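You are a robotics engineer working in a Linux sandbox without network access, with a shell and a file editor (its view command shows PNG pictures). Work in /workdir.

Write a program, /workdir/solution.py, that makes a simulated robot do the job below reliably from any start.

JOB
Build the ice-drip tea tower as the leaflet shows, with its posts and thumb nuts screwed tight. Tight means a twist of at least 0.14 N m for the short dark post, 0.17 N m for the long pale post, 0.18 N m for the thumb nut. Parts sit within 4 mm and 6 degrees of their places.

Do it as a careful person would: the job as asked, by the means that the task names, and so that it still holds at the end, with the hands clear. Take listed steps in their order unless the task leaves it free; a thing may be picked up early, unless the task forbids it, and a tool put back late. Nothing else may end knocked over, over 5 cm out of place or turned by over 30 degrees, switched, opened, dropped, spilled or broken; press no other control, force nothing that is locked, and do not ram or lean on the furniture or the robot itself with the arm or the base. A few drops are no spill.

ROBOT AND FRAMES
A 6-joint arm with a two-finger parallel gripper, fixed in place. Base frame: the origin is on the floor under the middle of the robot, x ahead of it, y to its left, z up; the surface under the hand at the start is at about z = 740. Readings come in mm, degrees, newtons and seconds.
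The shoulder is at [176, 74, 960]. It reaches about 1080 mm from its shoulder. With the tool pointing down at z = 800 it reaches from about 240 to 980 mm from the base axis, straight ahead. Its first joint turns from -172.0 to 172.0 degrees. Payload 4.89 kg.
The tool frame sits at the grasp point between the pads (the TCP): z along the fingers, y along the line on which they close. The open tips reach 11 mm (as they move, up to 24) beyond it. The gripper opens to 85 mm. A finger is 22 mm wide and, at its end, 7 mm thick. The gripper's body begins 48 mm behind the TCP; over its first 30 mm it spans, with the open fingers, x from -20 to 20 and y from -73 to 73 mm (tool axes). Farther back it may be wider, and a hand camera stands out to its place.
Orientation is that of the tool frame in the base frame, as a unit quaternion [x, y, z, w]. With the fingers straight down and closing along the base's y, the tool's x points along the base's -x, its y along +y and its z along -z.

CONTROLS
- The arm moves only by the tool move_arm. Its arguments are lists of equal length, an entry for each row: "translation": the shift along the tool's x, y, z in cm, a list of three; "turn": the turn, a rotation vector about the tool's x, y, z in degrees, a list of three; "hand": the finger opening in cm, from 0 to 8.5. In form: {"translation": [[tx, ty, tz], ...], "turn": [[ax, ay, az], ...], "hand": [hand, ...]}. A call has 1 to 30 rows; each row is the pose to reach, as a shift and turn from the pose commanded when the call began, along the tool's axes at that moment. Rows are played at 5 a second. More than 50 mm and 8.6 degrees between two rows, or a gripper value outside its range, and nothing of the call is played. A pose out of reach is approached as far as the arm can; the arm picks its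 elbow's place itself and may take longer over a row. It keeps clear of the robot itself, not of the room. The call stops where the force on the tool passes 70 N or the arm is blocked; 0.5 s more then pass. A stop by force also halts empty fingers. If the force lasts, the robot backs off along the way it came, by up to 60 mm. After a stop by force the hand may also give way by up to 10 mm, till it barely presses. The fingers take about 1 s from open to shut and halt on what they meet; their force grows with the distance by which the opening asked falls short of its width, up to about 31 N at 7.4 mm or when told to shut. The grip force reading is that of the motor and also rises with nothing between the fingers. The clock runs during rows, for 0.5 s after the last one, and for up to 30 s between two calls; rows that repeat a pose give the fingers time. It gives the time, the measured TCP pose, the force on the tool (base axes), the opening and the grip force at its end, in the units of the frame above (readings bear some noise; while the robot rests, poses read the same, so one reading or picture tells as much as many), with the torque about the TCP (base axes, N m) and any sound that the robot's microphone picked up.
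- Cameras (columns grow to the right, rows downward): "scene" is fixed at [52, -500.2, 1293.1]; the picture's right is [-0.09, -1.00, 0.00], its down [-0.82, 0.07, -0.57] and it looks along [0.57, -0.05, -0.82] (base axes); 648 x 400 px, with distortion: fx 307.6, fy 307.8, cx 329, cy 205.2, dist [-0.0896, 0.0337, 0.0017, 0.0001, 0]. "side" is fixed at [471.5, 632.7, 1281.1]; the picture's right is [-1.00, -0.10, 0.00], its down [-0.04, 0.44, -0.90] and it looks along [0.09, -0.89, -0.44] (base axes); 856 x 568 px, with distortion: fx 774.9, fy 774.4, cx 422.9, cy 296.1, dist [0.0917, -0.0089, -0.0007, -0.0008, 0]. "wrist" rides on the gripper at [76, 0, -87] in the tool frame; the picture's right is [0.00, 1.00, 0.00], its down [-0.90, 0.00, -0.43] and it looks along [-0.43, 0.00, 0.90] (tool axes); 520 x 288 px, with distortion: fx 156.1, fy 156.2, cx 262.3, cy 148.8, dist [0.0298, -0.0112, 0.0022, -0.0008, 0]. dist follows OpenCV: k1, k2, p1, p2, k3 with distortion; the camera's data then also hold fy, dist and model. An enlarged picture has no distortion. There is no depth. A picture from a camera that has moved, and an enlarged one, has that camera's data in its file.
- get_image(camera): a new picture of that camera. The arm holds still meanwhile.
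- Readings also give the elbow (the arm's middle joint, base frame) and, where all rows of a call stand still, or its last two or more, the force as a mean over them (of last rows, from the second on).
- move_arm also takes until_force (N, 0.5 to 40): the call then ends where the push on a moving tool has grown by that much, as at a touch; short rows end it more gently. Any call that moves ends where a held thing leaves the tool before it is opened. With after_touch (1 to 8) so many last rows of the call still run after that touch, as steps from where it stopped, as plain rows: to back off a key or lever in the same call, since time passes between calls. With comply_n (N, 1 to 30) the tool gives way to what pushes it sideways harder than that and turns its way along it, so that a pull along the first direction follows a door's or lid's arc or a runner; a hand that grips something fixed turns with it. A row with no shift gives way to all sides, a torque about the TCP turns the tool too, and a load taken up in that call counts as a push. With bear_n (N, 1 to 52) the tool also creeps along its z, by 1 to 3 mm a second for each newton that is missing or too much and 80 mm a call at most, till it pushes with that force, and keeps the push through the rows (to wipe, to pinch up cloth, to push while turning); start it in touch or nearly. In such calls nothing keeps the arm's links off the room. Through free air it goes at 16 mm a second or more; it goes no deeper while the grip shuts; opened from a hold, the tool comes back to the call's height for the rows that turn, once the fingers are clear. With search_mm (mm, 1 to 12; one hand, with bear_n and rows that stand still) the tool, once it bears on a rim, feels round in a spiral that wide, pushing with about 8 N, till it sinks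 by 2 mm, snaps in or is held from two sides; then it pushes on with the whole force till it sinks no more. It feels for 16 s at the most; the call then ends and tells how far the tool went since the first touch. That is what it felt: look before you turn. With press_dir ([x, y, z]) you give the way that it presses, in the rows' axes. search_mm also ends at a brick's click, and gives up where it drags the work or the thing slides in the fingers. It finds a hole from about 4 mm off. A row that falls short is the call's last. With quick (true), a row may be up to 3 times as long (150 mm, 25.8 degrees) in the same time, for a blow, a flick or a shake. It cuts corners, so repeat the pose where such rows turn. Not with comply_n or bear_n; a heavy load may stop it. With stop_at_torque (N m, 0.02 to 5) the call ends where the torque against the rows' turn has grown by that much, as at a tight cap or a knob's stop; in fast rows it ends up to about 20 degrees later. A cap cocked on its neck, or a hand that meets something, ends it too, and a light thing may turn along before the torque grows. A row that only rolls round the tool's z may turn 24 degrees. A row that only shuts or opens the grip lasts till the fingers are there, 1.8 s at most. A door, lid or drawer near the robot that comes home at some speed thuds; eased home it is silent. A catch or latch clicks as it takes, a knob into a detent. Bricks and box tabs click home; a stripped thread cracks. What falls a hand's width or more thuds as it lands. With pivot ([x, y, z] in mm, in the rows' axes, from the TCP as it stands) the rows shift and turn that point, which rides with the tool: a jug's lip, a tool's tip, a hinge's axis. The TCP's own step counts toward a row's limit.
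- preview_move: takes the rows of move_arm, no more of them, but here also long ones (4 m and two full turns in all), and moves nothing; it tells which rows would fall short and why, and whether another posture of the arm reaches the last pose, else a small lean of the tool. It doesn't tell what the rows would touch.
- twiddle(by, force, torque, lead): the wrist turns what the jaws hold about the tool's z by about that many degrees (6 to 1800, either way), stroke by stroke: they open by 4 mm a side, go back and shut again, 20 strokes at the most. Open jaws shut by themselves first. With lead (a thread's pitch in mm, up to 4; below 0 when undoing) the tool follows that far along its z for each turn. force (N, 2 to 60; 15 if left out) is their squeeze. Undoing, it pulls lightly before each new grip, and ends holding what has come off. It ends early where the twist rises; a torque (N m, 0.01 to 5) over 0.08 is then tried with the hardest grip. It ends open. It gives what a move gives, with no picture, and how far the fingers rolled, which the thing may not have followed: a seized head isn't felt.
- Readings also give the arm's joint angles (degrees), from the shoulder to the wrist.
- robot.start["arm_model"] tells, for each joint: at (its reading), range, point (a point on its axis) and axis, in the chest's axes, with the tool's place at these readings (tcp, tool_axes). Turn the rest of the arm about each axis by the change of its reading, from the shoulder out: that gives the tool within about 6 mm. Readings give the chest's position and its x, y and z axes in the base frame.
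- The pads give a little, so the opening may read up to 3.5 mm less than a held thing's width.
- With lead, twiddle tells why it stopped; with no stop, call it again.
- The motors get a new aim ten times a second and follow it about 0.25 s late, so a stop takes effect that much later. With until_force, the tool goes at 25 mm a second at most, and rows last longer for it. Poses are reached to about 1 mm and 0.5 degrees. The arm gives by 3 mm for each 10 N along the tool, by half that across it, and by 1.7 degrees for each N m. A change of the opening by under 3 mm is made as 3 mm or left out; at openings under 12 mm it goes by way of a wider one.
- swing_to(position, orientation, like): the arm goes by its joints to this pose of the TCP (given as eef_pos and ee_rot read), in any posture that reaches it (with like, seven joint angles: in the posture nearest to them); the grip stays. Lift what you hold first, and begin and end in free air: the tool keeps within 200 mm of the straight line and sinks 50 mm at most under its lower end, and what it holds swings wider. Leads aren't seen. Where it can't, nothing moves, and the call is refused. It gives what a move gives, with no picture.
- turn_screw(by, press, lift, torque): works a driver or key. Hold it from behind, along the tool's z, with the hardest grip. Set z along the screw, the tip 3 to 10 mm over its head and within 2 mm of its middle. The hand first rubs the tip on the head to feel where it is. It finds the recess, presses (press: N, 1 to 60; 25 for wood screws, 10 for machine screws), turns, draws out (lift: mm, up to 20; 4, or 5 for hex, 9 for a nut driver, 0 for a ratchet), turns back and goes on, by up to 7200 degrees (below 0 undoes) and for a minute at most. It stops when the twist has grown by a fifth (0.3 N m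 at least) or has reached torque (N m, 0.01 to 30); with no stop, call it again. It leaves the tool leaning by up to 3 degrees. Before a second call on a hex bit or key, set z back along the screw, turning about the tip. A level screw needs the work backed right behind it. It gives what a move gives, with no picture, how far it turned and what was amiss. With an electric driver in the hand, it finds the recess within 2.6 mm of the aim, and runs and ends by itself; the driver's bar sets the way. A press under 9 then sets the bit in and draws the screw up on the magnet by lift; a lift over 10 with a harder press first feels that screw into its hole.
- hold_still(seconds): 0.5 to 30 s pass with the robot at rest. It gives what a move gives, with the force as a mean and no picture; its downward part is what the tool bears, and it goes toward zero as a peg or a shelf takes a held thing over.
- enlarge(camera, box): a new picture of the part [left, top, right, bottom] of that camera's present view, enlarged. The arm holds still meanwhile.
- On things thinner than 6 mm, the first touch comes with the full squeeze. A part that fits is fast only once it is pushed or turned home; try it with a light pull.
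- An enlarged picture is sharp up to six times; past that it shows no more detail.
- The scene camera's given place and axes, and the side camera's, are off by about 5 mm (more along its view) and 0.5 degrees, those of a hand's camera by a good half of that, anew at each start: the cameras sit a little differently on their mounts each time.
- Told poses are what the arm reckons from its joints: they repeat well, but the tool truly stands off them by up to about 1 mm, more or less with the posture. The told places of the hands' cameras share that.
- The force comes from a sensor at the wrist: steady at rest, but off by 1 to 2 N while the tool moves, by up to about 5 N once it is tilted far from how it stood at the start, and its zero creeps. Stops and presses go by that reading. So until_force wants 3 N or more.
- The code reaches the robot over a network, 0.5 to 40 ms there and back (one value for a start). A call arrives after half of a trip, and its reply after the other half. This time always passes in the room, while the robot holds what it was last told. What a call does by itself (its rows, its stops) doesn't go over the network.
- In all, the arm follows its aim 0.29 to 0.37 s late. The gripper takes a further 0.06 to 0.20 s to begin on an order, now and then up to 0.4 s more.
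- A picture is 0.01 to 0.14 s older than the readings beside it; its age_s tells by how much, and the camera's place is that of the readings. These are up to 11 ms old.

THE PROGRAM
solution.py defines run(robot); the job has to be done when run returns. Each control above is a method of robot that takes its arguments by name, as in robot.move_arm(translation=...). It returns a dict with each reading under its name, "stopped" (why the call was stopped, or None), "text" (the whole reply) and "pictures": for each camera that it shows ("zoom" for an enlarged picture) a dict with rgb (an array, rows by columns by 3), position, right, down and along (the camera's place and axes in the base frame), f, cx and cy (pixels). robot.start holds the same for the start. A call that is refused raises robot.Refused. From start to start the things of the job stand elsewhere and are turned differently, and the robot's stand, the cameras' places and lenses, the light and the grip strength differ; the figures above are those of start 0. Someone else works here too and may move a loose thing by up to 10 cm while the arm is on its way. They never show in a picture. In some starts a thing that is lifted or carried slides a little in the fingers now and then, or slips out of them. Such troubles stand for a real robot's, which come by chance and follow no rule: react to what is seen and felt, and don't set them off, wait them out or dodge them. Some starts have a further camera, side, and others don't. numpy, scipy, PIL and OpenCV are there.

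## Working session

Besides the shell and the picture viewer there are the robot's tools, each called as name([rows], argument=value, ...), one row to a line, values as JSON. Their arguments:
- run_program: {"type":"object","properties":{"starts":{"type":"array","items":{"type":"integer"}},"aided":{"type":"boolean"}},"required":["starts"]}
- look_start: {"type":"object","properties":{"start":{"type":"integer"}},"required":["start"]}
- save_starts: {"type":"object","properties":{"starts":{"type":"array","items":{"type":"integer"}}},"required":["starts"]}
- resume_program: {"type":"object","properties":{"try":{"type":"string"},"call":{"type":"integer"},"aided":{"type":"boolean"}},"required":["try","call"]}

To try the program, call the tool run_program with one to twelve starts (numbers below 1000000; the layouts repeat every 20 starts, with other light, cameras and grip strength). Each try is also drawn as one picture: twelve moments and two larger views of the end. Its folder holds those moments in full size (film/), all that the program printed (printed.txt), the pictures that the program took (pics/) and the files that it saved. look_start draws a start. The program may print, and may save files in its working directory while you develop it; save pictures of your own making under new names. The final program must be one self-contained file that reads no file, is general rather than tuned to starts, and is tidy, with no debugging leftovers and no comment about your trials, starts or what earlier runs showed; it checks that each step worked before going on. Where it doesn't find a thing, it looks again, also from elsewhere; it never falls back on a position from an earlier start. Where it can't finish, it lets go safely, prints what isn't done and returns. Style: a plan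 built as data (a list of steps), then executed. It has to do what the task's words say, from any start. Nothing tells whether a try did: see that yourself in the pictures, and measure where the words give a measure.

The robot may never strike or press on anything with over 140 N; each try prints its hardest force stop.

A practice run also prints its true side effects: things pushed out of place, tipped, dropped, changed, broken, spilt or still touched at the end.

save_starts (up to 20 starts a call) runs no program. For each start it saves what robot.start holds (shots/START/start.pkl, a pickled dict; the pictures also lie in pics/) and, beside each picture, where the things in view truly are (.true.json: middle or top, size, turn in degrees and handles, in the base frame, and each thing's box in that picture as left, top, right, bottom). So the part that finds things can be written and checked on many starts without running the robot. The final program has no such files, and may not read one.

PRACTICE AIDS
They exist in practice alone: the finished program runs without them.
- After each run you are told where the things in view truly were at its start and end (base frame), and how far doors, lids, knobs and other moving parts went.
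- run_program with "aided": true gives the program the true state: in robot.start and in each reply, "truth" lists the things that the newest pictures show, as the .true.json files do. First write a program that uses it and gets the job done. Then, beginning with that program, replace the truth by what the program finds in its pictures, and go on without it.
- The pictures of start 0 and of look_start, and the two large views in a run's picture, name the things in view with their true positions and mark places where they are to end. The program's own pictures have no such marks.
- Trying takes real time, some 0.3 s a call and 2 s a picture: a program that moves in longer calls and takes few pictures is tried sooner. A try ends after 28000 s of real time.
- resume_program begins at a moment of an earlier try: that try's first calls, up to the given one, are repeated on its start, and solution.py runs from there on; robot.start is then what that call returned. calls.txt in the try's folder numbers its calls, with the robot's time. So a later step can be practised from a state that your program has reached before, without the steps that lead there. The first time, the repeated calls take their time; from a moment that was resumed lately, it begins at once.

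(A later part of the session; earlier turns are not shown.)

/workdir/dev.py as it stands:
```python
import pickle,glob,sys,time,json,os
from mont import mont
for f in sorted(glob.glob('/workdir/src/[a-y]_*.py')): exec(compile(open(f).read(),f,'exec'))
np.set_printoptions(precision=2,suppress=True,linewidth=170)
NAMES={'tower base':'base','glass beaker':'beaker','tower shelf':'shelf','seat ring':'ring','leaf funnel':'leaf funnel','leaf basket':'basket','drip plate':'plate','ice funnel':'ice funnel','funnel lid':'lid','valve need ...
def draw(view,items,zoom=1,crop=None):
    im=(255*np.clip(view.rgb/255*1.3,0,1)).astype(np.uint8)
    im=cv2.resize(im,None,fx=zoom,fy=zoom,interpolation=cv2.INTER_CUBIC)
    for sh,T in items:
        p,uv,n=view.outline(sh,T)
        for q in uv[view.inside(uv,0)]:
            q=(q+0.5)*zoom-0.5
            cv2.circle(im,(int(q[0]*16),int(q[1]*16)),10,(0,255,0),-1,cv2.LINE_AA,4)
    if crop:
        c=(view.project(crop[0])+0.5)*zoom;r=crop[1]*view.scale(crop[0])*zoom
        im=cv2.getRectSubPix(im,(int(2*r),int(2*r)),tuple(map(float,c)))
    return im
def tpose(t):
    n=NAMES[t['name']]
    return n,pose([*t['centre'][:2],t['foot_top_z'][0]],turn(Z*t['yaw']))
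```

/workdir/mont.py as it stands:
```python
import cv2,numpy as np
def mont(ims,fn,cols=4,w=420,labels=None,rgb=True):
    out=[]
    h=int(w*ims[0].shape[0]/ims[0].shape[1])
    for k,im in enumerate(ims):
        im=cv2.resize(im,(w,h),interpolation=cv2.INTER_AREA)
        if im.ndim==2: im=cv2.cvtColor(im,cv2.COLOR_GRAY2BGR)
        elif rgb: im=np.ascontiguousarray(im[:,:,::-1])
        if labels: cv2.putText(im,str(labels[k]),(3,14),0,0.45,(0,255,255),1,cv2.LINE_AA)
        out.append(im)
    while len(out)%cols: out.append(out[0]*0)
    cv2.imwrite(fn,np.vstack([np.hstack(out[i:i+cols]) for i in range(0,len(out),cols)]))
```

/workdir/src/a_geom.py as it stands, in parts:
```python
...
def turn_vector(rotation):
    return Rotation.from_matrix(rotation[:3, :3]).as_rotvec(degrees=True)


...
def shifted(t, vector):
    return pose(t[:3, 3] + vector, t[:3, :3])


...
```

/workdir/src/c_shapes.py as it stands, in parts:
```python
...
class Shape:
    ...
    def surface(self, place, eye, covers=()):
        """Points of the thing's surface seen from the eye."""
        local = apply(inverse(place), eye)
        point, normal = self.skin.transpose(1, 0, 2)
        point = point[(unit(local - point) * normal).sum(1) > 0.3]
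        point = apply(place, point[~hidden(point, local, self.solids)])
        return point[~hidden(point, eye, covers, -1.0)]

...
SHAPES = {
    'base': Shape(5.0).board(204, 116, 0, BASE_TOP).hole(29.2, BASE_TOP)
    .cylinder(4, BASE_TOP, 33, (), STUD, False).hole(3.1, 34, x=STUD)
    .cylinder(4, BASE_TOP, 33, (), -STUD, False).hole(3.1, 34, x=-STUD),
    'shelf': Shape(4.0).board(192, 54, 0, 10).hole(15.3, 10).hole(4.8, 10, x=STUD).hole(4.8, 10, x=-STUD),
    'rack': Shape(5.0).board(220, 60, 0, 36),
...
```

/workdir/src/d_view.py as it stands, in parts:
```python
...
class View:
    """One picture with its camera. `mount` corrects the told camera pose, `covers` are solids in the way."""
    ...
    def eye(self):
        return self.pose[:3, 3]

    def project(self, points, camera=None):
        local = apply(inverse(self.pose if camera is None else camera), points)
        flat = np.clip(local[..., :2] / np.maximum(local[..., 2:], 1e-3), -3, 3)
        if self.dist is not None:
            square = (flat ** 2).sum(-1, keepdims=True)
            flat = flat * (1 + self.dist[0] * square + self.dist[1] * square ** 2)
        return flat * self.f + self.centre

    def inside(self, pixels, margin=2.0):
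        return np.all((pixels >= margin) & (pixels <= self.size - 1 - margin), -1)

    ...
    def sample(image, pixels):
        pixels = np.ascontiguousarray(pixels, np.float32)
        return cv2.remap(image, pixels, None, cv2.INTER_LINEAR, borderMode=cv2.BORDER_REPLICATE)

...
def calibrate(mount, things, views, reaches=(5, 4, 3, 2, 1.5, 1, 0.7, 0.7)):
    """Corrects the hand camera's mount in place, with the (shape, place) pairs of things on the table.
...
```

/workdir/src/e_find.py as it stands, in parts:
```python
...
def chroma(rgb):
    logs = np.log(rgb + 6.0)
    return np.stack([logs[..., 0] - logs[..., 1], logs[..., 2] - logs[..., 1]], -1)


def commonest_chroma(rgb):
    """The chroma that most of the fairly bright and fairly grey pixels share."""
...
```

run_program(starts=[21,23,25,26,28,30,31,32,35,36,37,39], aided=true)

```text
start 21: the program ran to its end; ended at 40 s after 35 calls; force stops 0; side effects: none; picture: runs/006_start21/film.png
truly, at the start (base frame, mm): tower base middle [495.0, -450.0, 757.0], turned -124.0 degrees; glass beaker middle [158.0, -670.0, 773.0], turned -119.0 degrees; tower shelf middle [720.0, -293.0, 757.0], turned -122.0 degrees; seat ring middle [402.0, -370.0, 749.0], turned 139.0 degrees; tower shelf middle [796.0, -341.0, 757.0], turned -122.0 degrees; seat ring middle [625.0, -759.0, 749.0], turned 128.0 degrees; leaf funnel middle [623.0, -530.0, 776.0], turned 10.0 degrees; leaf basket middle [210.0, -916.0, 758.0], turned -164.0 degrees; drip plate middle [325.0, -585.0, 748.0], turned -126.0 degrees; ice funnel middle [556.0, -628.0, 786.0], turned -10.0 degrees; funnel lid middle [546.0, -852.0, 748.0], turned 132.0 degrees; valve needle middle [263.0, -819.0, 796.0], turned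 -136.0 degrees; short dark post middle [803.0, -70.0, 752.0], turned -142.0 degrees; long pale post middle [565.0, -300.0, 797.0], turned -121.0 degrees; thumb nut middle [525.0, -243.0, 748.0], turned 95.0 degrees; short dark post middle [641.0, -111.0, 752.0], turned 0.0 degrees
truly, at the end (base frame, mm): tower base middle [495.0, -450.0, 757.0], turned -124.0 degrees; glass beaker middle [158.0, -670.0, 773.0], turned -119.0 degrees; tower shelf middle [720.0, -293.0, 757.0], turned -122.0 degrees; seat ring middle [402.0, -370.0, 749.0], turned 139.0 degrees; tower shelf middle [796.0, -341.0, 757.0], turned -122.0 degrees; seat ring middle [625.0, -759.0, 749.0], turned 128.0 degrees; leaf funnel middle [623.0, -530.0, 776.0], turned 10.0 degrees; leaf basket middle [210.0, -916.0, 758.0], turned -164.0 degrees; drip plate middle [325.0, -585.0, 748.0], turned -126.0 degrees; ice funnel middle [556.0, -628.0, 786.0], turned -10.0 degrees; funnel lid middle [546.0, -852.0, 748.0], turned 132.0 degrees; valve needle middle [263.0, -819.0, 796.0], turned -136.0 degrees; short dark post middle [803.0, -70.0, 752.0], turned -142.0 degrees; long pale post middle [565.0, -300.0, 797.0], turned -121.0 degrees; thumb nut middle [525.0, -243.0, 748.0], turned 95.0 degrees; short dark post middle [641.0, -111.0, 752.0], turned 0.0 degrees

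start 23: the program ran to its end; ended at 41 s after 35 calls; force stops 0; side effects: none; picture: runs/006_start23/film.png
truly, at the start (base frame, mm): tower base middle [560.0, -373.0, 757.0], turned -48.0 degrees; glass beaker middle [230.0, -256.0, 773.0], turned -12.0 degrees; tower shelf middle [708.0, -52.0, 757.0], turned -152.0 degrees; seat ring middle [139.0, -540.0, 749.0], turned -96.0 degrees; tower shelf middle [751.0, -131.0, 757.0], turned -152.0 degrees; seat ring middle [173.0, -345.0, 749.0], turned -67.0 degrees; leaf funnel middle [450.0, -562.0, 776.0], turned 80.0 degrees; leaf basket middle [397.0, -106.0, 758.0], turned -84.0 degrees; drip plate middle [297.0, -454.0, 748.0], turned -84.0 degrees; ice funnel middle [409.0, -389.0, 786.0], turned -42.0 degrees; funnel lid middle [193.0, -620.0, 748.0], turned 150.0 degrees; valve needle middle [287.0, -604.0, 796.0], turned -135.0 degrees; short dark post middle [644.0, -277.0, 752.0], turned -37.0 degrees; long pale post middle [559.0, -10.0, 797.0], turned -145.0 degrees; thumb nut middle [350.0, -280.0, 748.0], turned 30.0 degrees; short dark post middle [417.0, -220.0, 752.0], turned 12.0 degrees
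truly, at the end (base frame, mm): tower base middle [560.0, -373.0, 757.0], turned -48.0 degrees; glass beaker middle [230.0, -256.0, 773.0], turned -12.0 degrees; tower shelf middle [708.0, -52.0, 757.0], turned -152.0 degrees; seat ring middle [139.0, -540.0, 749.0], turned -96.0 degrees; tower shelf middle [751.0, -131.0, 757.0], turned -152.0 degrees; seat ring middle [173.0, -345.0, 749.0], turned -67.0 degrees; leaf funnel middle [450.0, -562.0, 776.0], turned 80.0 degrees; leaf basket middle [397.0, -106.0, 758.0], turned -84.0 degrees; drip plate middle [297.0, -454.0, 748.0], turned -84.0 degrees; ice funnel middle [409.0, -389.0, 786.0], turned -42.0 degrees; funnel lid middle [193.0, -620.0, 748.0], turned 150.0 degrees; valve needle middle [287.0, -604.0, 796.0], turned -135.0 degrees; short dark post middle [644.0, -277.0, 752.0], turned -37.0 degrees; long pale post middle [559.0, -10.0, 797.0], turned -145.0 degrees; thumb nut middle [350.0, -280.0, 748.0], turned 30.0 degrees; short dark post middle [417.0, -220.0, 752.0], turned 12.0 degrees

start 25: the program ran to its end; ended at 40 s after 36 calls; force stops 0; side effects: none; picture: runs/006_start25/film.png
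truly, at the start (base frame, mm): tower base middle [537.0, -362.0, 757.0], turned -134.0 degrees; glass beaker middle [598.0, -161.0, 773.0], turned 162.0 degrees; tower shelf middle [812.0, -146.0, 757.0], turned -162.0 degrees; seat ring middle [687.0, -399.0, 749.0], turned 88.0 degrees; tower shelf middle [840.0, -232.0, 757.0], turned -162.0 degrees; seat ring middle [228.0, -416.0, 749.0], turned 56.0 degrees; leaf funnel middle [664.0, -551.0, 776.0], turned -5.0 degrees; leaf basket middle [374.0, -430.0, 758.0], turned -113.0 degrees; drip plate middle [186.0, -484.0, 748.0], turned -146.0 degrees; ice funnel middle [284.0, -532.0, 786.0], turned 77.0 degrees; funnel lid middle [321.0, -352.0, 748.0], turned -175.0 degrees; valve needle middle [364.0, -718.0, 796.0], turned -126.0 degrees; short dark post middle [554.0, -91.0, 752.0], turned 15.0 degrees; long pale post middle [697.0, -100.0, 797.0], turned -103.0 degrees; thumb nut middle [745.0, -65.0, 748.0], turned 102.0 degrees; short dark post middle [683.0, -23.0, 752.0], turned -139.0 degrees
truly, at the end (base frame, mm): tower base middle [537.0, -362.0, 757.0], turned -134.0 degrees; glass beaker middle [598.0, -161.0, 773.0], turned 162.0 degrees; tower shelf middle [812.0, -146.0, 757.0], turned -162.0 degrees; seat ring middle [687.0, -399.0, 749.0], turned 88.0 degrees; tower shelf middle [840.0, -232.0, 757.0], turned -162.0 degrees; seat ring middle [228.0, -416.0, 749.0], turned 56.0 degrees; leaf funnel middle [664.0, -551.0, 776.0], turned -5.0 degrees; leaf basket middle [374.0, -430.0, 758.0], turned -113.0 degrees; drip plate middle [186.0, -484.0, 748.0], turned -146.0 degrees; ice funnel middle [284.0, -532.0, 786.0], turned 77.0 degrees; funnel lid middle [321.0, -352.0, 748.0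], turned -175.0 degrees; valve needle middle [364.0, -718.0, 796.0], turned -126.0 degrees; short dark post middle [554.0, -91.0, 752.0], turned 15.0 degrees; long pale post middle [697.0, -100.0, 797.0], turned -103.0 degrees; thumb nut middle [745.0, -65.0, 748.0], turned 102.0 degrees; short dark post middle [683.0, -23.0, 752.0], turned -139.0 degrees

start 26: the program ran to its end; ended at 38 s after 36 calls; force stops 0; side effects: none; picture: runs/006_start26/film.png
truly, at the start (base frame, mm): tower base middle [596.0, -472.0, 757.0], turned -58.0 degrees; glass beaker middle [169.0, -798.0, 773.0], turned 21.0 degrees; tower shelf middle [712.0, -302.0, 757.0], turned -137.0 degrees; seat ring middle [437.0, -554.0, 749.0], turned 167.0 degrees; tower shelf middle [774.0, -368.0, 757.0], turned -137.0 degrees; seat ring middle [517.0, -595.0, 749.0], turned -131.0 degrees; leaf funnel middle [315.0, -606.0, 776.0], turned 112.0 degrees; leaf basket middle [93.0, -633.0, 758.0], turned -172.0 degrees; drip plate middle [228.0, -577.0, 748.0], turned -104.0 degrees; ice funnel middle [419.0, -899.0, 786.0], turned -82.0 degrees; funnel lid middle [581.0, -750.0, 748.0], turned 53.0 degrees; valve needle middle [308.0, -790.0, 796.0], turned -138.0 degrees; short dark post middle [495.0, -260.0, 752.0], turned -42.0 degrees; long pale post middle [550.0, -218.0, 797.0], turned -138.0 degrees; thumb nut middle [592.0, -160.0, 748.0], turned -34.0 degrees; short dark post middle [374.0, -374.0, 752.0], turned 60.0 degrees
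truly, at the end (base frame, mm): tower base middle [596.0, -472.0, 757.0], turned -58.0 degrees; glass beaker middle [169.0, -798.0, 773.0], turned 21.0 degrees; tower shelf middle [712.0, -302.0, 757.0], turned -137.0 degrees; seat ring middle [437.0, -554.0, 749.0], turned 167.0 degrees; tower shelf middle [774.0, -368.0, 757.0], turned -137.0 degrees; seat ring middle [517.0, -595.0, 749.0], turned -131.0 degrees; leaf funnel middle [315.0, -606.0, 776.0], turned 112.0 degrees; leaf basket middle [93.0, -633.0, 758.0], turned -172.0 degrees; drip plate middle [228.0, -577.0, 748.0], turned -104.0 degrees; ice funnel middle [419.0, -899.0, 786.0], turned -82.0 degrees; funnel lid middle [581.0, -750.0, 748.0], turned 53.0 degrees; valve needle middle [308.0, -790.0, 796.0], turned -138.0 degrees; short dark post middle [495.0, -260.0, 752.0], turned -42.0 degrees; long pale post middle [550.0, -218.0, 797.0], turned -138.0 degrees; thumb nut middle [592.0, -160.0, 748.0], turned -34.0 degrees; short dark post middle [374.0, -374.0, 752.0], turned 60.0 degrees

start 28: the program crashed; ended at 1 s after 1 calls; force stops 0; side effects: none; picture: runs/006_start28/film.png
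truly, at the start (base frame, mm): tower base middle [674.0, -335.0, 757.0], turned -34.0 degrees; glass beaker middle [242.0, -675.0, 773.0], turned 39.0 degrees; tower shelf middle [818.0, -161.0, 757.0], turned -140.0 degrees; seat ring middle [475.0, -320.0, 749.0], turned 109.0 degrees; tower shelf middle [875.0, -230.0, 757.0], turned -140.0 degrees; seat ring middle [434.0, -395.0, 749.0], turned 119.0 degrees; leaf funnel middle [321.0, -587.0, 776.0], turned 93.0 degrees; leaf basket middle [336.0, -368.0, 758.0], turned -33.0 degrees; drip plate middle [238.0, -357.0, 748.0], turned 83.0 degrees; ice funnel middle [637.0, -552.0, 786.0], turned -128.0 degrees; funnel lid middle [334.0, -476.0, 748.0], turned 48.0 degrees; valve needle middle [400.0, -553.0, 796.0], turned -144.0 degrees; short dark post middle [493.0, -148.0, 752.0], turned -149.0 degrees; long pale post middle [621.0, -140.0, 797.0], turned -109.0 degrees; thumb nut middle [650.0, -59.0, 748.0], turned -152.0 degrees; short dark post middle [809.0, 71.0, 752.0], turned -50.0 degrees
truly, at the end (base frame, mm): tower base middle [674.0, -335.0, 757.0], turned -34.0 degrees; glass beaker middle [242.0, -675.0, 773.0], turned 39.0 degrees; tower shelf middle [818.0, -161.0, 757.0], turned -140.0 degrees; seat ring middle [475.0, -320.0, 749.0], turned 109.0 degrees; tower shelf middle [875.0, -230.0, 757.0], turned -140.0 degrees; seat ring middle [434.0, -395.0, 749.0], turned 119.0 degrees; leaf funnel middle [321.0, -587.0, 776.0], turned 93.0 degrees; leaf basket middle [336.0, -368.0, 758.0], turned -33.0 degrees; drip plate middle [238.0, -357.0, 748.0], turned 83.0 degrees; ice funnel middle [637.0, -552.0, 786.0], turned -128.0 degrees; funnel lid middle [334.0, -476.0, 748.0],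 turned 48.0 degrees; valve needle middle [400.0, -553.0, 796.0], turned -144.0 degrees; short dark post middle [493.0, -148.0, 752.0], turned -149.0 degrees; long pale post middle [621.0, -140.0, 797.0], turned -109.0 degrees; thumb nut middle [650.0, -59.0, 748.0], turned -152.0 degrees; short dark post middle [809.0, 71.0, 752.0], turned -50.0 degrees
Traceback (most recent call last):
  File "solution.py", line 629, in run
    lo,hi=table_sector(View(robot.start['pictures']['scene'],np.eye(4)),arm.kin.origin)
          ~~~~~~~~~~~~^^^^^^^^^^^^^^^^^^^^^^^^^^^^^^^^^^^^^^^^^^^^^^^^^^^^^^^^^^^^^^^^^
  File "solution.py", line 617, in table_sector
    return np.percentile(np.degrees(np.arctan2(cells[:, 1], cells[:, 0])), [0.5, 99.5])
           ~~~~~~~~~~~~~^^^^^^^^^^^^^^^^^^^^^^^^^^^^^^^^^^^^^^^^^^^^^^^^^^^^^^^^^^^^^^^
IndexError: index -1 is out of bounds for axis 0 with size 0

start 30: the program ran to its end; ended at 43 s after 35 calls; force stops 0; side effects: none; picture: runs/006_start30/film.png
truly, at the start (base frame, mm): tower base middle [565.0, -383.0, 757.0], turned -133.0 degrees; glass beaker middle [735.0, -417.0, 773.0], turned 19.0 degrees; tower shelf middle [728.0, -167.0, 757.0], turned -147.0 degrees; seat ring middle [584.0, -586.0, 749.0], turned 31.0 degrees; tower shelf middle [778.0, -242.0, 757.0], turned -147.0 degrees; seat ring middle [223.0, -487.0, 749.0], turned -46.0 degrees; leaf funnel middle [324.0, -333.0, 776.0], turned 20.0 degrees; leaf basket middle [172.0, -661.0, 758.0], turned -56.0 degrees; drip plate middle [148.0, -522.0, 748.0], turned 109.0 degrees; ice funnel middle [647.0, -525.0, 786.0], turned 141.0 degrees; funnel lid middle [370.0, -870.0, 748.0], turned 98.0 degrees; valve needle middle [314.0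, -606.0, 796.0], turned -114.0 degrees; short dark post middle [801.0, -366.0, 752.0], turned 115.0 degrees; long pale post middle [558.0, -103.0, 797.0], turned -124.0 degrees; thumb nut middle [513.0, -128.0, 748.0], turned -150.0 degrees; short dark post middle [445.0, -264.0, 752.0], turned 146.0 degrees
truly, at the end (base frame, mm): tower base middle [565.0, -383.0, 757.0], turned -133.0 degrees; glass beaker middle [735.0, -417.0, 773.0], turned 19.0 degrees; tower shelf middle [728.0, -167.0, 757.0], turned -147.0 degrees; seat ring middle [584.0, -586.0, 749.0], turned 31.0 degrees; tower shelf middle [778.0, -242.0, 757.0], turned -147.0 degrees; seat ring middle [223.0, -487.0, 749.0], turned -46.0 degrees; leaf funnel middle [324.0, -333.0, 776.0], turned 20.0 degrees; leaf basket middle [172.0, -661.0, 758.0], turned -56.0 degrees; drip plate middle [148.0, -522.0, 748.0], turned 109.0 degrees; ice funnel middle [647.0, -525.0, 786.0], turned 141.0 degrees; funnel lid middle [370.0, -870.0, 748.0], turned 98.0 degrees; valve needle middle [314.0, -606.0, 796.0], turned -114.0 degrees; short dark post middle [801.0, -366.0, 752.0], turned 115.0 degrees; long pale post middle [558.0, -103.0, 797.0], turned -124.0 degrees; thumb nut middle [513.0, -128.0, 748.0], turned -150.0 degrees; short dark post middle [445.0, -264.0, 752.0], turned 146.0 degrees

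start 31: the program ran to its end; ended at 41 s after 36 calls; force stops 0; side effects: none; picture: runs/006_start31/film.png
truly, at the start (base frame, mm): tower base middle [662.0, -369.0, 757.0], turned 37.0 degrees; glass beaker middle [425.0, -192.0, 773.0], turned 107.0 degrees; tower shelf middle [783.0, -148.0, 757.0], turned -112.0 degrees; seat ring middle [539.0, -214.0, 749.0], turned -154.0 degrees; tower shelf middle [866.0, -182.0, 757.0], turned -112.0 degrees; seat ring middle [515.0, -296.0, 749.0], turned -44.0 degrees; leaf funnel middle [283.0, -426.0, 776.0], turned 173.0 degrees; leaf basket middle [572.0, -594.0, 758.0], turned 45.0 degrees; drip plate middle [361.0, -288.0, 748.0], turned 43.0 degrees; ice funnel middle [455.0, -413.0, 786.0], turned 140.0 degrees; funnel lid middle [319.0, -505.0, 748.0], turned -129.0 degrees; valve needle middle [358.0, -604.0, 796.0], turned -135.0 degrees; short dark post middle [921.0, -7.0, 752.0], turned -22.0 degrees; long pale post middle [643.0, -69.0, 797.0], turned -135.0 degrees; thumb nut middle [405.0, -367.0, 748.0], turned -28.0 degrees; short dark post middle [708.0, -18.0, 752.0], turned -78.0 degrees
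truly, at the end (base frame, mm): tower base middle [662.0, -369.0, 757.0], turned 37.0 degrees; glass beaker middle [425.0, -192.0, 773.0], turned 107.0 degrees; tower shelf middle [783.0, -148.0, 757.0], turned -112.0 degrees; seat ring middle [539.0, -214.0, 749.0], turned -154.0 degrees; tower shelf middle [866.0, -182.0, 757.0], turned -112.0 degrees; seat ring middle [515.0, -296.0, 749.0], turned -44.0 degrees; leaf funnel middle [283.0, -426.0, 776.0], turned 173.0 degrees; leaf basket middle [572.0, -594.0, 758.0], turned 45.0 degrees; drip plate middle [361.0, -288.0, 748.0], turned 43.0 degrees; ice funnel middle [455.0, -413.0, 786.0], turned 140.0 degrees; funnel lid middle [319.0, -505.0, 748.0], turned -129.0 degrees; valve needle middle [358.0, -604.0, 796.0], turned -135.0 degrees; short dark post middle [921.0, -7.0, 752.0], turned -22.0 degrees; long pale post middle [643.0, -69.0, 797.0], turned -135.0 degrees; thumb nut middle [405.0, -367.0, 748.0], turned -28.0 degrees; short dark post middle [708.0, -18.0, 752.0], turned -78.0 degrees

start 32: the program ran to its end; ended at 37 s after 35 calls; force stops 0; side effects: none; picture: runs/006_start32/film.png
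truly, at the start (base frame, mm): tower base middle [637.0, -358.0, 757.0], turned 153.0 degrees; glass beaker middle [494.0, -512.0, 773.0], turned -157.0 degrees; tower shelf middle [894.0, -181.0, 757.0], turned -121.0 degrees; seat ring middle [242.0, -621.0, 749.0], turned -64.0 degrees; tower shelf middle [971.0, -228.0, 757.0], turned -121.0 degrees; seat ring middle [467.0, -294.0, 749.0], turned 38.0 degrees; leaf funnel middle [750.0, -557.0, 776.0], turned 168.0 degrees; leaf basket middle [364.0, -599.0, 758.0], turned -47.0 degrees; drip plate middle [454.0, -414.0, 748.0], turned 82.0 degrees; ice funnel middle [693.0, -698.0, 768.0], turned -118.0 degrees; funnel lid middle [294.0, -511.0, 748.0], turned -127.0 degrees; valve needle middle [551.0, -739.0, 796.0], turned -117.0 degrees; short dark post middle [704.0, -224.0, 752.0], turned 116.0 degrees; long pale post middle [761.0, -88.0, 797.0], turned -138.0 degrees; thumb nut middle [808.0, -61.0, 748.0], turned 171.0 degrees; short dark post middle [637.0, -139.0, 752.0], turned 23.0 degrees
truly, at the end (base frame, mm): tower base middle [637.0, -358.0, 757.0], turned 153.0 degrees; glass beaker middle [494.0, -512.0, 773.0], turned -157.0 degrees; tower shelf middle [894.0, -181.0, 757.0], turned -121.0 degrees; seat ring middle [242.0, -621.0, 749.0], turned -64.0 degrees; tower shelf middle [971.0, -228.0, 757.0], turned -121.0 degrees; seat ring middle [467.0, -294.0, 749.0], turned 38.0 degrees; leaf funnel middle [750.0, -557.0, 776.0], turned 168.0 degrees; leaf basket middle [364.0, -599.0, 758.0], turned -47.0 degrees; drip plate middle [454.0, -414.0, 748.0], turned 82.0 degrees; ice funnel middle [693.0, -698.0, 768.0], turned -118.0 degrees; funnel lid middle [294.0, -511.0, 748.0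], turned -127.0 degrees; valve needle middle [551.0, -739.0, 796.0], turned -117.0 degrees; short dark post middle [704.0, -224.0, 752.0], turned 116.0 degrees; long pale post middle [761.0, -88.0, 797.0], turned -138.0 degrees; thumb nut middle [808.0, -61.0, 748.0], turned 171.0 degrees; short dark post middle [637.0, -139.0, 752.0], turned 23.0 degrees

start 35: the program ran to its end; ended at 38 s after 35 calls; force stops 0; side effects: none; picture: runs/006_start35/film.png
truly, at the start (base frame, mm): tower base middle [580.0, -394.0, 757.0], turned -137.0 degrees; glass beaker middle [487.0, -332.0, 773.0], turned -143.0 degrees; tower shelf middle [801.0, -226.0, 757.0], turned -141.0 degrees; seat ring middle [525.0, -252.0, 749.0], turned 170.0 degrees; tower shelf middle [858.0, -296.0, 757.0], turned -141.0 degrees; seat ring middle [328.0, -594.0, 749.0], turned -6.0 degrees; leaf funnel middle [548.0, -630.0, 764.0], turned 120.0 degrees; leaf basket middle [354.0, -778.0, 758.0], turned -114.0 degrees; drip plate middle [463.0, -811.0, 748.0], turned -171.0 degrees; ice funnel middle [626.0, -722.0, 786.0], turned -137.0 degrees; funnel lid middle [321.0, -402.0, 748.0], turned 84.0 degrees; valve needle middle [395.0, -710.0, 796.0], turned -132.0 degrees; short dark post middle [629.0, -76.0, 752.0], turned 52.0 degrees; long pale post middle [698.0, -210.0, 797.0], turned -116.0 degrees; thumb nut middle [652.0, -492.0, 748.0], turned 115.0 degrees; short dark post middle [979.0, -78.0, 752.0], turned -46.0 degrees
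truly, at the end (base frame, mm): tower base middle [580.0, -394.0, 757.0], turned -137.0 degrees; glass beaker middle [487.0, -332.0, 773.0], turned -143.0 degrees; tower shelf middle [801.0, -226.0, 757.0], turned -141.0 degrees; seat ring middle [525.0, -252.0, 749.0], turned 170.0 degrees; tower shelf middle [858.0, -296.0, 757.0], turned -141.0 degrees; seat ring middle [328.0, -594.0, 749.0], turned -6.0 degrees; leaf funnel middle [548.0, -630.0, 764.0], turned 120.0 degrees; leaf basket middle [354.0, -778.0, 758.0], turned -114.0 degrees; drip plate middle [463.0, -811.0, 748.0], turned -171.0 degrees; ice funnel middle [626.0, -722.0, 786.0], turned -137.0 degrees; funnel lid middle [321.0, -402.0, 748.0], turned 84.0 degrees; valve needle middle [395.0, -710.0, 796.0], turned -132.0 degrees; short dark post middle [629.0, -76.0, 752.0], turned 52.0 degrees; long pale post middle [698.0, -210.0, 797.0], turned -116.0 degrees; thumb nut middle [652.0, -492.0, 748.0], turned 115.0 degrees; short dark post middle [979.0, -78.0, 752.0], turned -46.0 degrees

start 36: the program ran to its end; ended at 38 s after 35 calls; force stops 0; side effects: none; picture: runs/006_start36/film.png
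truly, at the start (base frame, mm): tower base middle [547.0, -465.0, 757.0], turned -142.0 degrees; glass beaker middle [223.0, -611.0, 773.0], turned 18.0 degrees; tower shelf middle [724.0, -271.0, 757.0], turned -138.0 degrees; seat ring middle [512.0, -317.0, 749.0], turned -166.0 degrees; tower shelf middle [784.0, -338.0, 757.0], turned -138.0 degrees; seat ring middle [142.0, -667.0, 749.0], turned 8.0 degrees; leaf funnel middle [334.0, -569.0, 776.0], turned 129.0 degrees; leaf basket middle [579.0, -631.0, 758.0], turned 154.0 degrees; drip plate middle [366.0, -444.0, 748.0], turned -21.0 degrees; ice funnel middle [513.0, -807.0, 768.0], turned -149.0 degrees; funnel lid middle [299.0, -695.0, 748.0], turned 159.0 degrees; valve needle middle [331.0, -795.0, 796.0], turned -145.0 degrees; short dark post middle [815.0, -447.0, 752.0], turned -134.0 degrees; long pale post middle [589.0, -250.0, 797.0], turned -167.0 degrees; thumb nut middle [674.0, -615.0, 748.0], turned 85.0 degrees; short dark post middle [679.0, -102.0, 752.0], turned 127.0 degrees
truly, at the end (base frame, mm): tower base middle [547.0, -465.0, 757.0], turned -142.0 degrees; glass beaker middle [223.0, -611.0, 773.0], turned 18.0 degrees; tower shelf middle [724.0, -271.0, 757.0], turned -138.0 degrees; seat ring middle [512.0, -317.0, 749.0], turned -166.0 degrees; tower shelf middle [784.0, -338.0, 757.0], turned -138.0 degrees; seat ring middle [142.0, -667.0, 749.0], turned 8.0 degrees; leaf funnel middle [334.0, -569.0, 776.0], turned 129.0 degrees; leaf basket middle [579.0, -631.0, 758.0], turned 154.0 degrees; drip plate middle [366.0, -444.0, 748.0], turned -21.0 degrees; ice funnel middle [513.0, -807.0, 768.0], turned -149.0 degrees; funnel lid middle [299.0, -695.0, 748.0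], turned 159.0 degrees; valve needle middle [331.0, -795.0, 796.0], turned -145.0 degrees; short dark post middle [815.0, -447.0, 752.0], turned -134.0 degrees; long pale post middle [589.0, -250.0, 797.0], turned -167.0 degrees; thumb nut middle [674.0, -615.0, 748.0], turned 85.0 degrees; short dark post middle [679.0, -102.0, 752.0], turned 127.0 degrees

start 37: the program ran to its end; ended at 40 s after 35 calls; force stops 0; side effects: none; picture: runs/006_start37/film.png
truly, at the start (base frame, mm): tower base middle [609.0, -383.0, 757.0], turned -132.0 degrees; glass beaker middle [696.0, -531.0, 773.0], turned -179.0 degrees; tower shelf middle [767.0, -218.0, 757.0], turned -124.0 degrees; seat ring middle [367.0, -378.0, 749.0], turned 95.0 degrees; tower shelf middle [842.0, -268.0, 757.0], turned -124.0 degrees; seat ring middle [231.0, -493.0, 749.0], turned -167.0 degrees; leaf funnel middle [567.0, -687.0, 764.0], turned -133.0 degrees; leaf basket middle [644.0, -621.0, 758.0], turned 117.0 degrees; drip plate middle [308.0, -613.0, 748.0], turned -5.0 degrees; ice funnel middle [348.0, -473.0, 786.0], turned 127.0 degrees; funnel lid middle [458.0, -806.0, 748.0], turned -70.0 degrees; valve needle middle [393.0, -710.0, 796.0], turned -135.0 degrees; short dark post middle [632.0, -118.0, 752.0], turned -164.0 degrees; long pale post middle [571.0, -163.0, 797.0], turned -138.0 degrees; thumb nut middle [534.0, -241.0, 748.0], turned 167.0 degrees; short dark post middle [972.0, -122.0, 752.0], turned 131.0 degrees
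truly, at the end (base frame, mm): tower base middle [609.0, -383.0, 757.0], turned -132.0 degrees; glass beaker middle [696.0, -531.0, 773.0], turned -179.0 degrees; tower shelf middle [767.0, -218.0, 757.0], turned -124.0 degrees; seat ring middle [367.0, -378.0, 749.0], turned 95.0 degrees; tower shelf middle [842.0, -268.0, 757.0], turned -124.0 degrees; seat ring middle [231.0, -493.0, 749.0], turned -167.0 degrees; leaf funnel middle [567.0, -687.0, 764.0], turned -133.0 degrees; leaf basket middle [644.0, -621.0, 758.0], turned 117.0 degrees; drip plate middle [308.0, -613.0, 748.0], turned -5.0 degrees; ice funnel middle [348.0, -473.0, 786.0], turned 127.0 degrees; funnel lid middle [458.0, -806.0, 748.0], turned -70.0 degrees; valve needle middle [393.0, -710.0, 796.0], turned -135.0 degrees; short dark post middle [632.0, -118.0, 752.0], turned -164.0 degrees; long pale post middle [571.0, -163.0, 797.0], turned -138.0 degrees; thumb nut middle [534.0, -241.0, 748.0], turned 167.0 degrees; short dark post middle [972.0, -122.0, 752.0], turned 131.0 degrees

start 39: the program ran to its end; ended at 41 s after 36 calls; force stops 0; side effects: none; picture: runs/006_start39/film.png
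truly, at the start (base frame, mm): tower base middle [472.0, -366.0, 757.0], turned 58.0 degrees; glass beaker middle [430.0, -639.0, 773.0], turned 57.0 degrees; tower shelf middle [699.0, -163.0, 757.0], turned -143.0 degrees; seat ring middle [116.0, -424.0, 749.0], turned 41.0 degrees; tower shelf middle [752.0, -235.0, 757.0], turned -143.0 degrees; seat ring middle [241.0, -448.0, 749.0], turned 160.0 degrees; leaf funnel middle [659.0, -389.0, 776.0], turned 161.0 degrees; leaf basket middle [208.0, -524.0, 758.0], turned 128.0 degrees; drip plate middle [285.0, -313.0, 748.0], turned -26.0 degrees; ice funnel middle [45.0, -533.0, 786.0], turned 146.0 degrees; funnel lid middle [315.0, -750.0, 748.0], turned -166.0 degrees; valve needle middle [252.0, -639.0, 796.0], turned -135.0 degrees; short dark post middle [479.0, -118.0, 752.0], turned 179.0 degrees; long pale post middle [577.0, -32.0, 797.0], turned -172.0 degrees; thumb nut middle [392.0, -165.0, 748.0], turned 131.0 degrees; short dark post middle [368.0, -262.0, 752.0], turned -77.0 degrees
truly, at the end (base frame, mm): tower base middle [472.0, -366.0, 757.0], turned 58.0 degrees; glass beaker middle [430.0, -639.0, 773.0], turned 57.0 degrees; tower shelf middle [699.0, -163.0, 757.0], turned -143.0 degrees; seat ring middle [116.0, -424.0, 749.0], turned 41.0 degrees; tower shelf middle [752.0, -235.0, 757.0], turned -143.0 degrees; seat ring middle [241.0, -448.0, 749.0], turned 160.0 degrees; leaf funnel middle [659.0, -389.0, 776.0], turned 161.0 degrees; leaf basket middle [208.0, -524.0, 758.0], turned 128.0 degrees; drip plate middle [285.0, -313.0, 748.0], turned -26.0 degrees; ice funnel middle [45.0, -533.0, 786.0], turned 146.0 degrees; funnel lid middle [315.0, -750.0, 748.0], turned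 -166.0 degrees; valve needle middle [252.0, -639.0, 796.0], turned -135.0 degrees; short dark post middle [479.0, -118.0, 752.0], turned 179.0 degrees; long pale post middle [577.0, -32.0, 797.0], turned -172.0 degrees; thumb nut middle [392.0, -165.0, 748.0], turned 131.0 degrees; short dark post middle [368.0, -262.0, 752.0], turned -77.0 degrees
```

```bash
cd /workdir; ls -la --time-style=full-iso runs/006*/data.pkl | cut -c30-; cat runs/006_start21/log.txt | cut -c1-100; df -h /workdir | tail -1
```

```text
2012 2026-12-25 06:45:04.125535713 +0000 runs/006_start21/data.pkl
1984 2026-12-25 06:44:54.845535269 +0000 runs/006_start23/data.pkl
2032 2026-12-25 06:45:33.229537104 +0000 runs/006_start25/data.pkl
2069 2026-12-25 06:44:32.393534196 +0000 runs/006_start26/data.pkl
2290 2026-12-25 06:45:34.325537157 +0000 runs/006_start30/data.pkl
2064 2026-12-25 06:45:02.505535635 +0000 runs/006_start31/data.pkl
2015 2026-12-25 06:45:25.757536747 +0000 runs/006_start32/data.pkl
2004 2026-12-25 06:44:32.373534195 +0000 runs/006_start35/data.pkl
2284 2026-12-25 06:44:33.621534255 +0000 runs/006_start36/data.pkl
2022 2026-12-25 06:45:03.981535706 +0000 runs/006_start37/data.pkl
1964 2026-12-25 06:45:32.101537050 +0000 runs/006_start39/data.pkl
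None [-0.41 -0.01  0.1 ] [ 0.07 -0.09  0.17] [ 0.   0.1 -0.1 -0.1  0.1 -0. ]
None [ 0.29  0.17 -0.1 ] [ 0.01 -0.16 -0.28] [ 0.   0.1 -0.1 -0.1  0.   0.3]
None [0.3  0.12 0.1 ] [-0.11 -0.2   0.12] [ 0.1  0.2 -0.2 -0.1  0.2 -0. ]
None [0.15 0.21 0.2 ] [-0.    0.   -0.17] [ 0.  -0.  -0.   0.   0.   0.2]
None [0.02 0.71 0.5 ] [-0.11  0.02  0.13] [-0.  -0.  -0.  -0.1  0.1 -0.3]
None [ 0.33 -0.39  0.1 ] [ 0.13 -0.22  0.16] [-0.   0.2 -0.3 -0.4 -0.1 -0.1]
None [ 0.04 -0.27  0.61] [-0.05 -0.05 -0.01] [ 0.  -0.1 -0.1  0.   0.1  0. ]
None [ 0.51 -0.35  0.59] [-0.29  0.03 -0.13] [ 0.1  0.  -0.2 -0.1  0.4  0.3]
None [ 0.02 -0.37  0.51] [0.15 0.13 0.06] [ 0.  -0.1  0.   0.  -0.1 -0.2]
None [-0.14 -0.04  0.55] [-0.11  0.11  0.13] [ 0.  -0.1  0.   0.   0.2 -0.1]
None [ 0.51 -0.32  0.49] [ 0.09 -0.07 -0.08] [-0.   0.1 -0.3 -0.4 -0.   0.1]
None [-0.23 -0.15  0.47] [-0.38  0.01  0.  ] [ 0.1 -0.1  0.   0.1  0.3  0.1]
None [-0.19 -0.29  0.46] [ 0.03  0.11 -0.01] [-0.  -0.1  0.1  0.1 -0.   0. ]
None [ 0.15 -0.17  0.2 ] [-0.23 -0.03 -0.22] [-0.   0.1 -0.3 -0.4  0.   0.1]
None [-0.17 -0.12  0.9 ] [ 0.07  0.09 -0.26] [ 0.1 -0.1  0.   0.   0.1  0.3]
None [0.12 0.34 0.8 ] [ 0.13 -0.1   0.02] [-0.   0.1 -0.2 -0.2  0.  -0.1]
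None [ 0.45 -0.06  0.2 ] [-0.16 -0.01 -0.11] [-0.1 -0.1  0.1  0.1 -0.1  0. ]
/dev/vda        252G  1.9G   80G   3% /
```

```bash
cd /workdir && cat > t4.py <<'E'
from dev import *
im=cv2.imread('runs/006_start28/pics/000_scene.png')[:,:,::-1].astype(np.float32)
j=json.load(open('runs/006_start28/pics/000_scene.json'));j['rgb']=im
v=View(j,np.eye(4));g=commonest_chroma(v.rgb[100:-100,162:-162]);print(g,chroma(v.rgb[330,400]),v.rgb[330,400])
m=np.linalg.norm(chroma(v.rgb)-g,axis=-1)<0.09
mont([im.astype(np.uint8),(m*255).astype(np.uint8)],'v/a.png',cols=2,w=500)
import collections
st=collections.defaultdict(list)
for f in sorted(glob.glob('runs/00[56]*/data.pkl')):
    d=pickle.load(open(f,'rb'));mount=np.eye(4)
    views=[View(x['pic'],mount) for x in d['shots']]
    T=tpose(d['truth'][0])[1];P=calibrate(mount,[(SHAPES['base'],T)],views)[0];off=P[:3,3]-T[:3,3]
    g=commonest_chroma(np.vstack([v.rgb for v in views[-4:]]))
    gs=np.array([commonest_chroma(v.rgb) for v in views[6:]])
    print(f,g,gs.std(0),mount[:3,3],turn_vector(mount),[int(np.median(v.rgb[...,1])) for v in views[6:]])
    for t in d['truth']:
        n,T=tpose(t)
        if t['tilt']>5:
            if n!='dark post': continue
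            continue
        T=shifted(T,off)
        for v in views:
            p=SHAPES[n].surface(T,v.eye);uv=v.project(p);uv=uv[v.inside(uv)]
            if len(uv)>3:
                c=v.sample(v.rgb,uv[None])[0];st[n].append(np.c_[chroma(c)-g,np.log((c[:,1]+6)/(np.median(v.rgb[...,1])+6))])
pickle.dump(dict(st),open('v/st.pkl','wb'))
for n,l in st.items():
    a=np.vstack(l);print(n.ljust(12),*[np.percentile(a[:,k],[3,15,50,85,97]) for k in range(3)])
E
python3 t4.py
```

```text
[ 0.21 -0.51] [ 0.04 -0.14] [137.55 132.24 114.46]
runs/005_start0/data.pkl [ 0.02 -0.1 ] [0. 0.] [-0.12 -0.29 -0.3 ] [-0.22  0.05  0.21] [94, 85, 100, 124, 133, 97, 100, 96, 85]
runs/005_start12/data.pkl [ 0.05 -0.15] [0. 0.] [ 3.52 -0.51  2.22] [-0.23 -0.1  -0.2 ] [85, 97, 100, 131, 133, 110, 99, 104, 88]
runs/005_start15/data.pkl [ 0.07 -0.13] [0. 0.] [ 2.9  -1.02 -1.27] [ 0.22 -0.17 -0.04] [93, 93, 99, 125, 112, 101, 88, 101, 85]
runs/005_start6/data.pkl [ 0.04 -0.12] [0. 0.] [ 0.27  0.1  -5.99] [-0.04  0.03 -0.12] [90, 78, 97, 111, 118, 82, 82, 84, 71]
runs/006_start21/data.pkl [ 0.03 -0.13] [0. 0.] [0.11 0.95 3.44] [-0.19 -0.18  0.35] [102, 101, 89, 76, 76, 79, 76, 82, 84, 87, 83]
runs/006_start23/data.pkl [ 0.02 -0.11] [0.   0.01] [-1.36  3.17  0.63] [0.02 0.26 0.19] [125, 114, 106, 88, 69, 74, 62, 86, 76, 85, 75]
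runs/006_start25/data.pkl [ 0.01 -0.11] [0.   0.01] [0.48 0.72 0.17] [-0.21  0.33  0.01] [83, 78, 91, 95, 95, 123, 140, 97, 100, 100, 91]
runs/006_start26/data.pkl [ 0.04 -0.11] [0.   0.01] [ 0.34 -1.25  4.85] [ 0.13 -0.01 -0.11] [85, 96, 83, 105, 103, 108, 130, 94, 79, 95, 89]
runs/006_start30/data.pkl [ 0.04 -0.12] [0.   0.01] [ 2.56 -0.39 -1.39] [ 0.34 -0.1   0.01] [127, 110, 91, 86, 88, 75, 28, 96, 78, 91, 91]
runs/006_start31/data.pkl [ 0.03 -0.11] [0.   0.01] [-0.74  0.    0.09] [-0.06 -0.   -0.11] [33, 75, 71, 74, 75, 110, 122, 82, 74, 76, 77]
runs/006_start32/data.pkl [ 0.04 -0.16] [0.   0.01] [-1.67  0.25  0.13] [0.04 0.36 0.06] [129, 118, 108, 84, 93, 84, 78, 104, 85, 87, 77]
runs/006_start35/data.pkl [ 0.04 -0.13] [0.   0.01] [-1.75 -2.01  8.72] [ 0.29 -0.05  0.05] [126, 133, 101, 96, 83, 91, 81, 108, 88, 88, 88]
runs/006_start36/data.pkl [ 0.06 -0.16] [0.   0.01] [ 0.69 -2.75  4.01] [-0.26 -0.03 -0.08] [127, 116, 94, 85, 78, 83, 83, 96, 85, 93, 86]
runs/006_start37/data.pkl [ 0.02 -0.11] [0.   0.01] [ 3.81 -0.81  0.12] [-0.01 -0.01 -0.04] [73, 79, 86, 81, 91, 116, 120, 101, 78, 87, 84]
runs/006_start39/data.pkl [ 0.03 -0.11] [0.   0.01] [ 1.08 -2.52  0.63] [-0.07 -0.01 -0.1 ] [83, 90, 83, 91, 92, 139, 136, 100, 103, 99, 90]
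base         [0.01 0.02 0.03 0.05 0.06] [-0.07 -0.04 -0.01  0.01  0.02] [-0.97 -0.77 -0.44 -0.19 -0.06]
beaker       [-0.13 -0.12 -0.1  -0.07 -0.05] [-0.03 -0.    0.01  0.03  0.04] [-0.38 -0.27 -0.14  0.01  0.14]
shelf        [0.2  0.27 0.37 0.42 0.47] [-0.48 -0.41 -0.33 -0.18 -0.09] [-1.08 -0.85 -0.58 -0.22 -0.04]
ring         [0.69 0.78 1.   1.18 1.33] [-0.32 -0.26 -0.16 -0.08 -0.05] [-1.65 -1.12 -0.68 -0.26 -0.14]
leaf funnel  [0.02 0.03 0.03 0.05 0.08] [-0.13 -0.09 -0.05 -0.04 -0.03] [-0.26 -0.11  0.06  0.24  0.38]
basket       [-0.    0.01  0.03  0.05  0.08] [-0.09 -0.06 -0.02  0.01  0.03] [-0.73 -0.41 -0.06  0.35  0.81]
plate        [-0.83 -0.68 -0.43 -0.2  -0.09] [0.21 0.33 0.51 0.63 0.7 ] [-1.08 -0.8  -0.47 -0.11  0.25]
ice funnel   [-0.16 -0.14 -0.11 -0.09 -0.06] [-0.01  0.01  0.02  0.04  0.05] [-0.33 -0.23 -0.11  0.02  0.15]
lid          [0.2  0.32 0.48 0.55 0.6 ] [-0.69 -0.63 -0.49 -0.25 -0.09] [-1.52 -1.18 -0.76 -0.25  0.04]
needle       [0.03 0.07 0.13 0.22 0.33] [-0.49 -0.25 -0.12 -0.06 -0.01] [-1.93 -1.82 -1.49 -1.04 -0.49]
pale post    [0.14 0.16 0.19 0.22 0.24] [-0.76 -0.46 -0.39 -0.24 -0.2 ] [-0.67 -0.49 -0.3   0.24  0.44]
nut          [-0.02  0.15  0.23  0.26  0.28] [-1.19 -1.08 -0.82 -0.56 -0.32] [-0.54 -0.32  0.11  0.65  0.8 ]
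```

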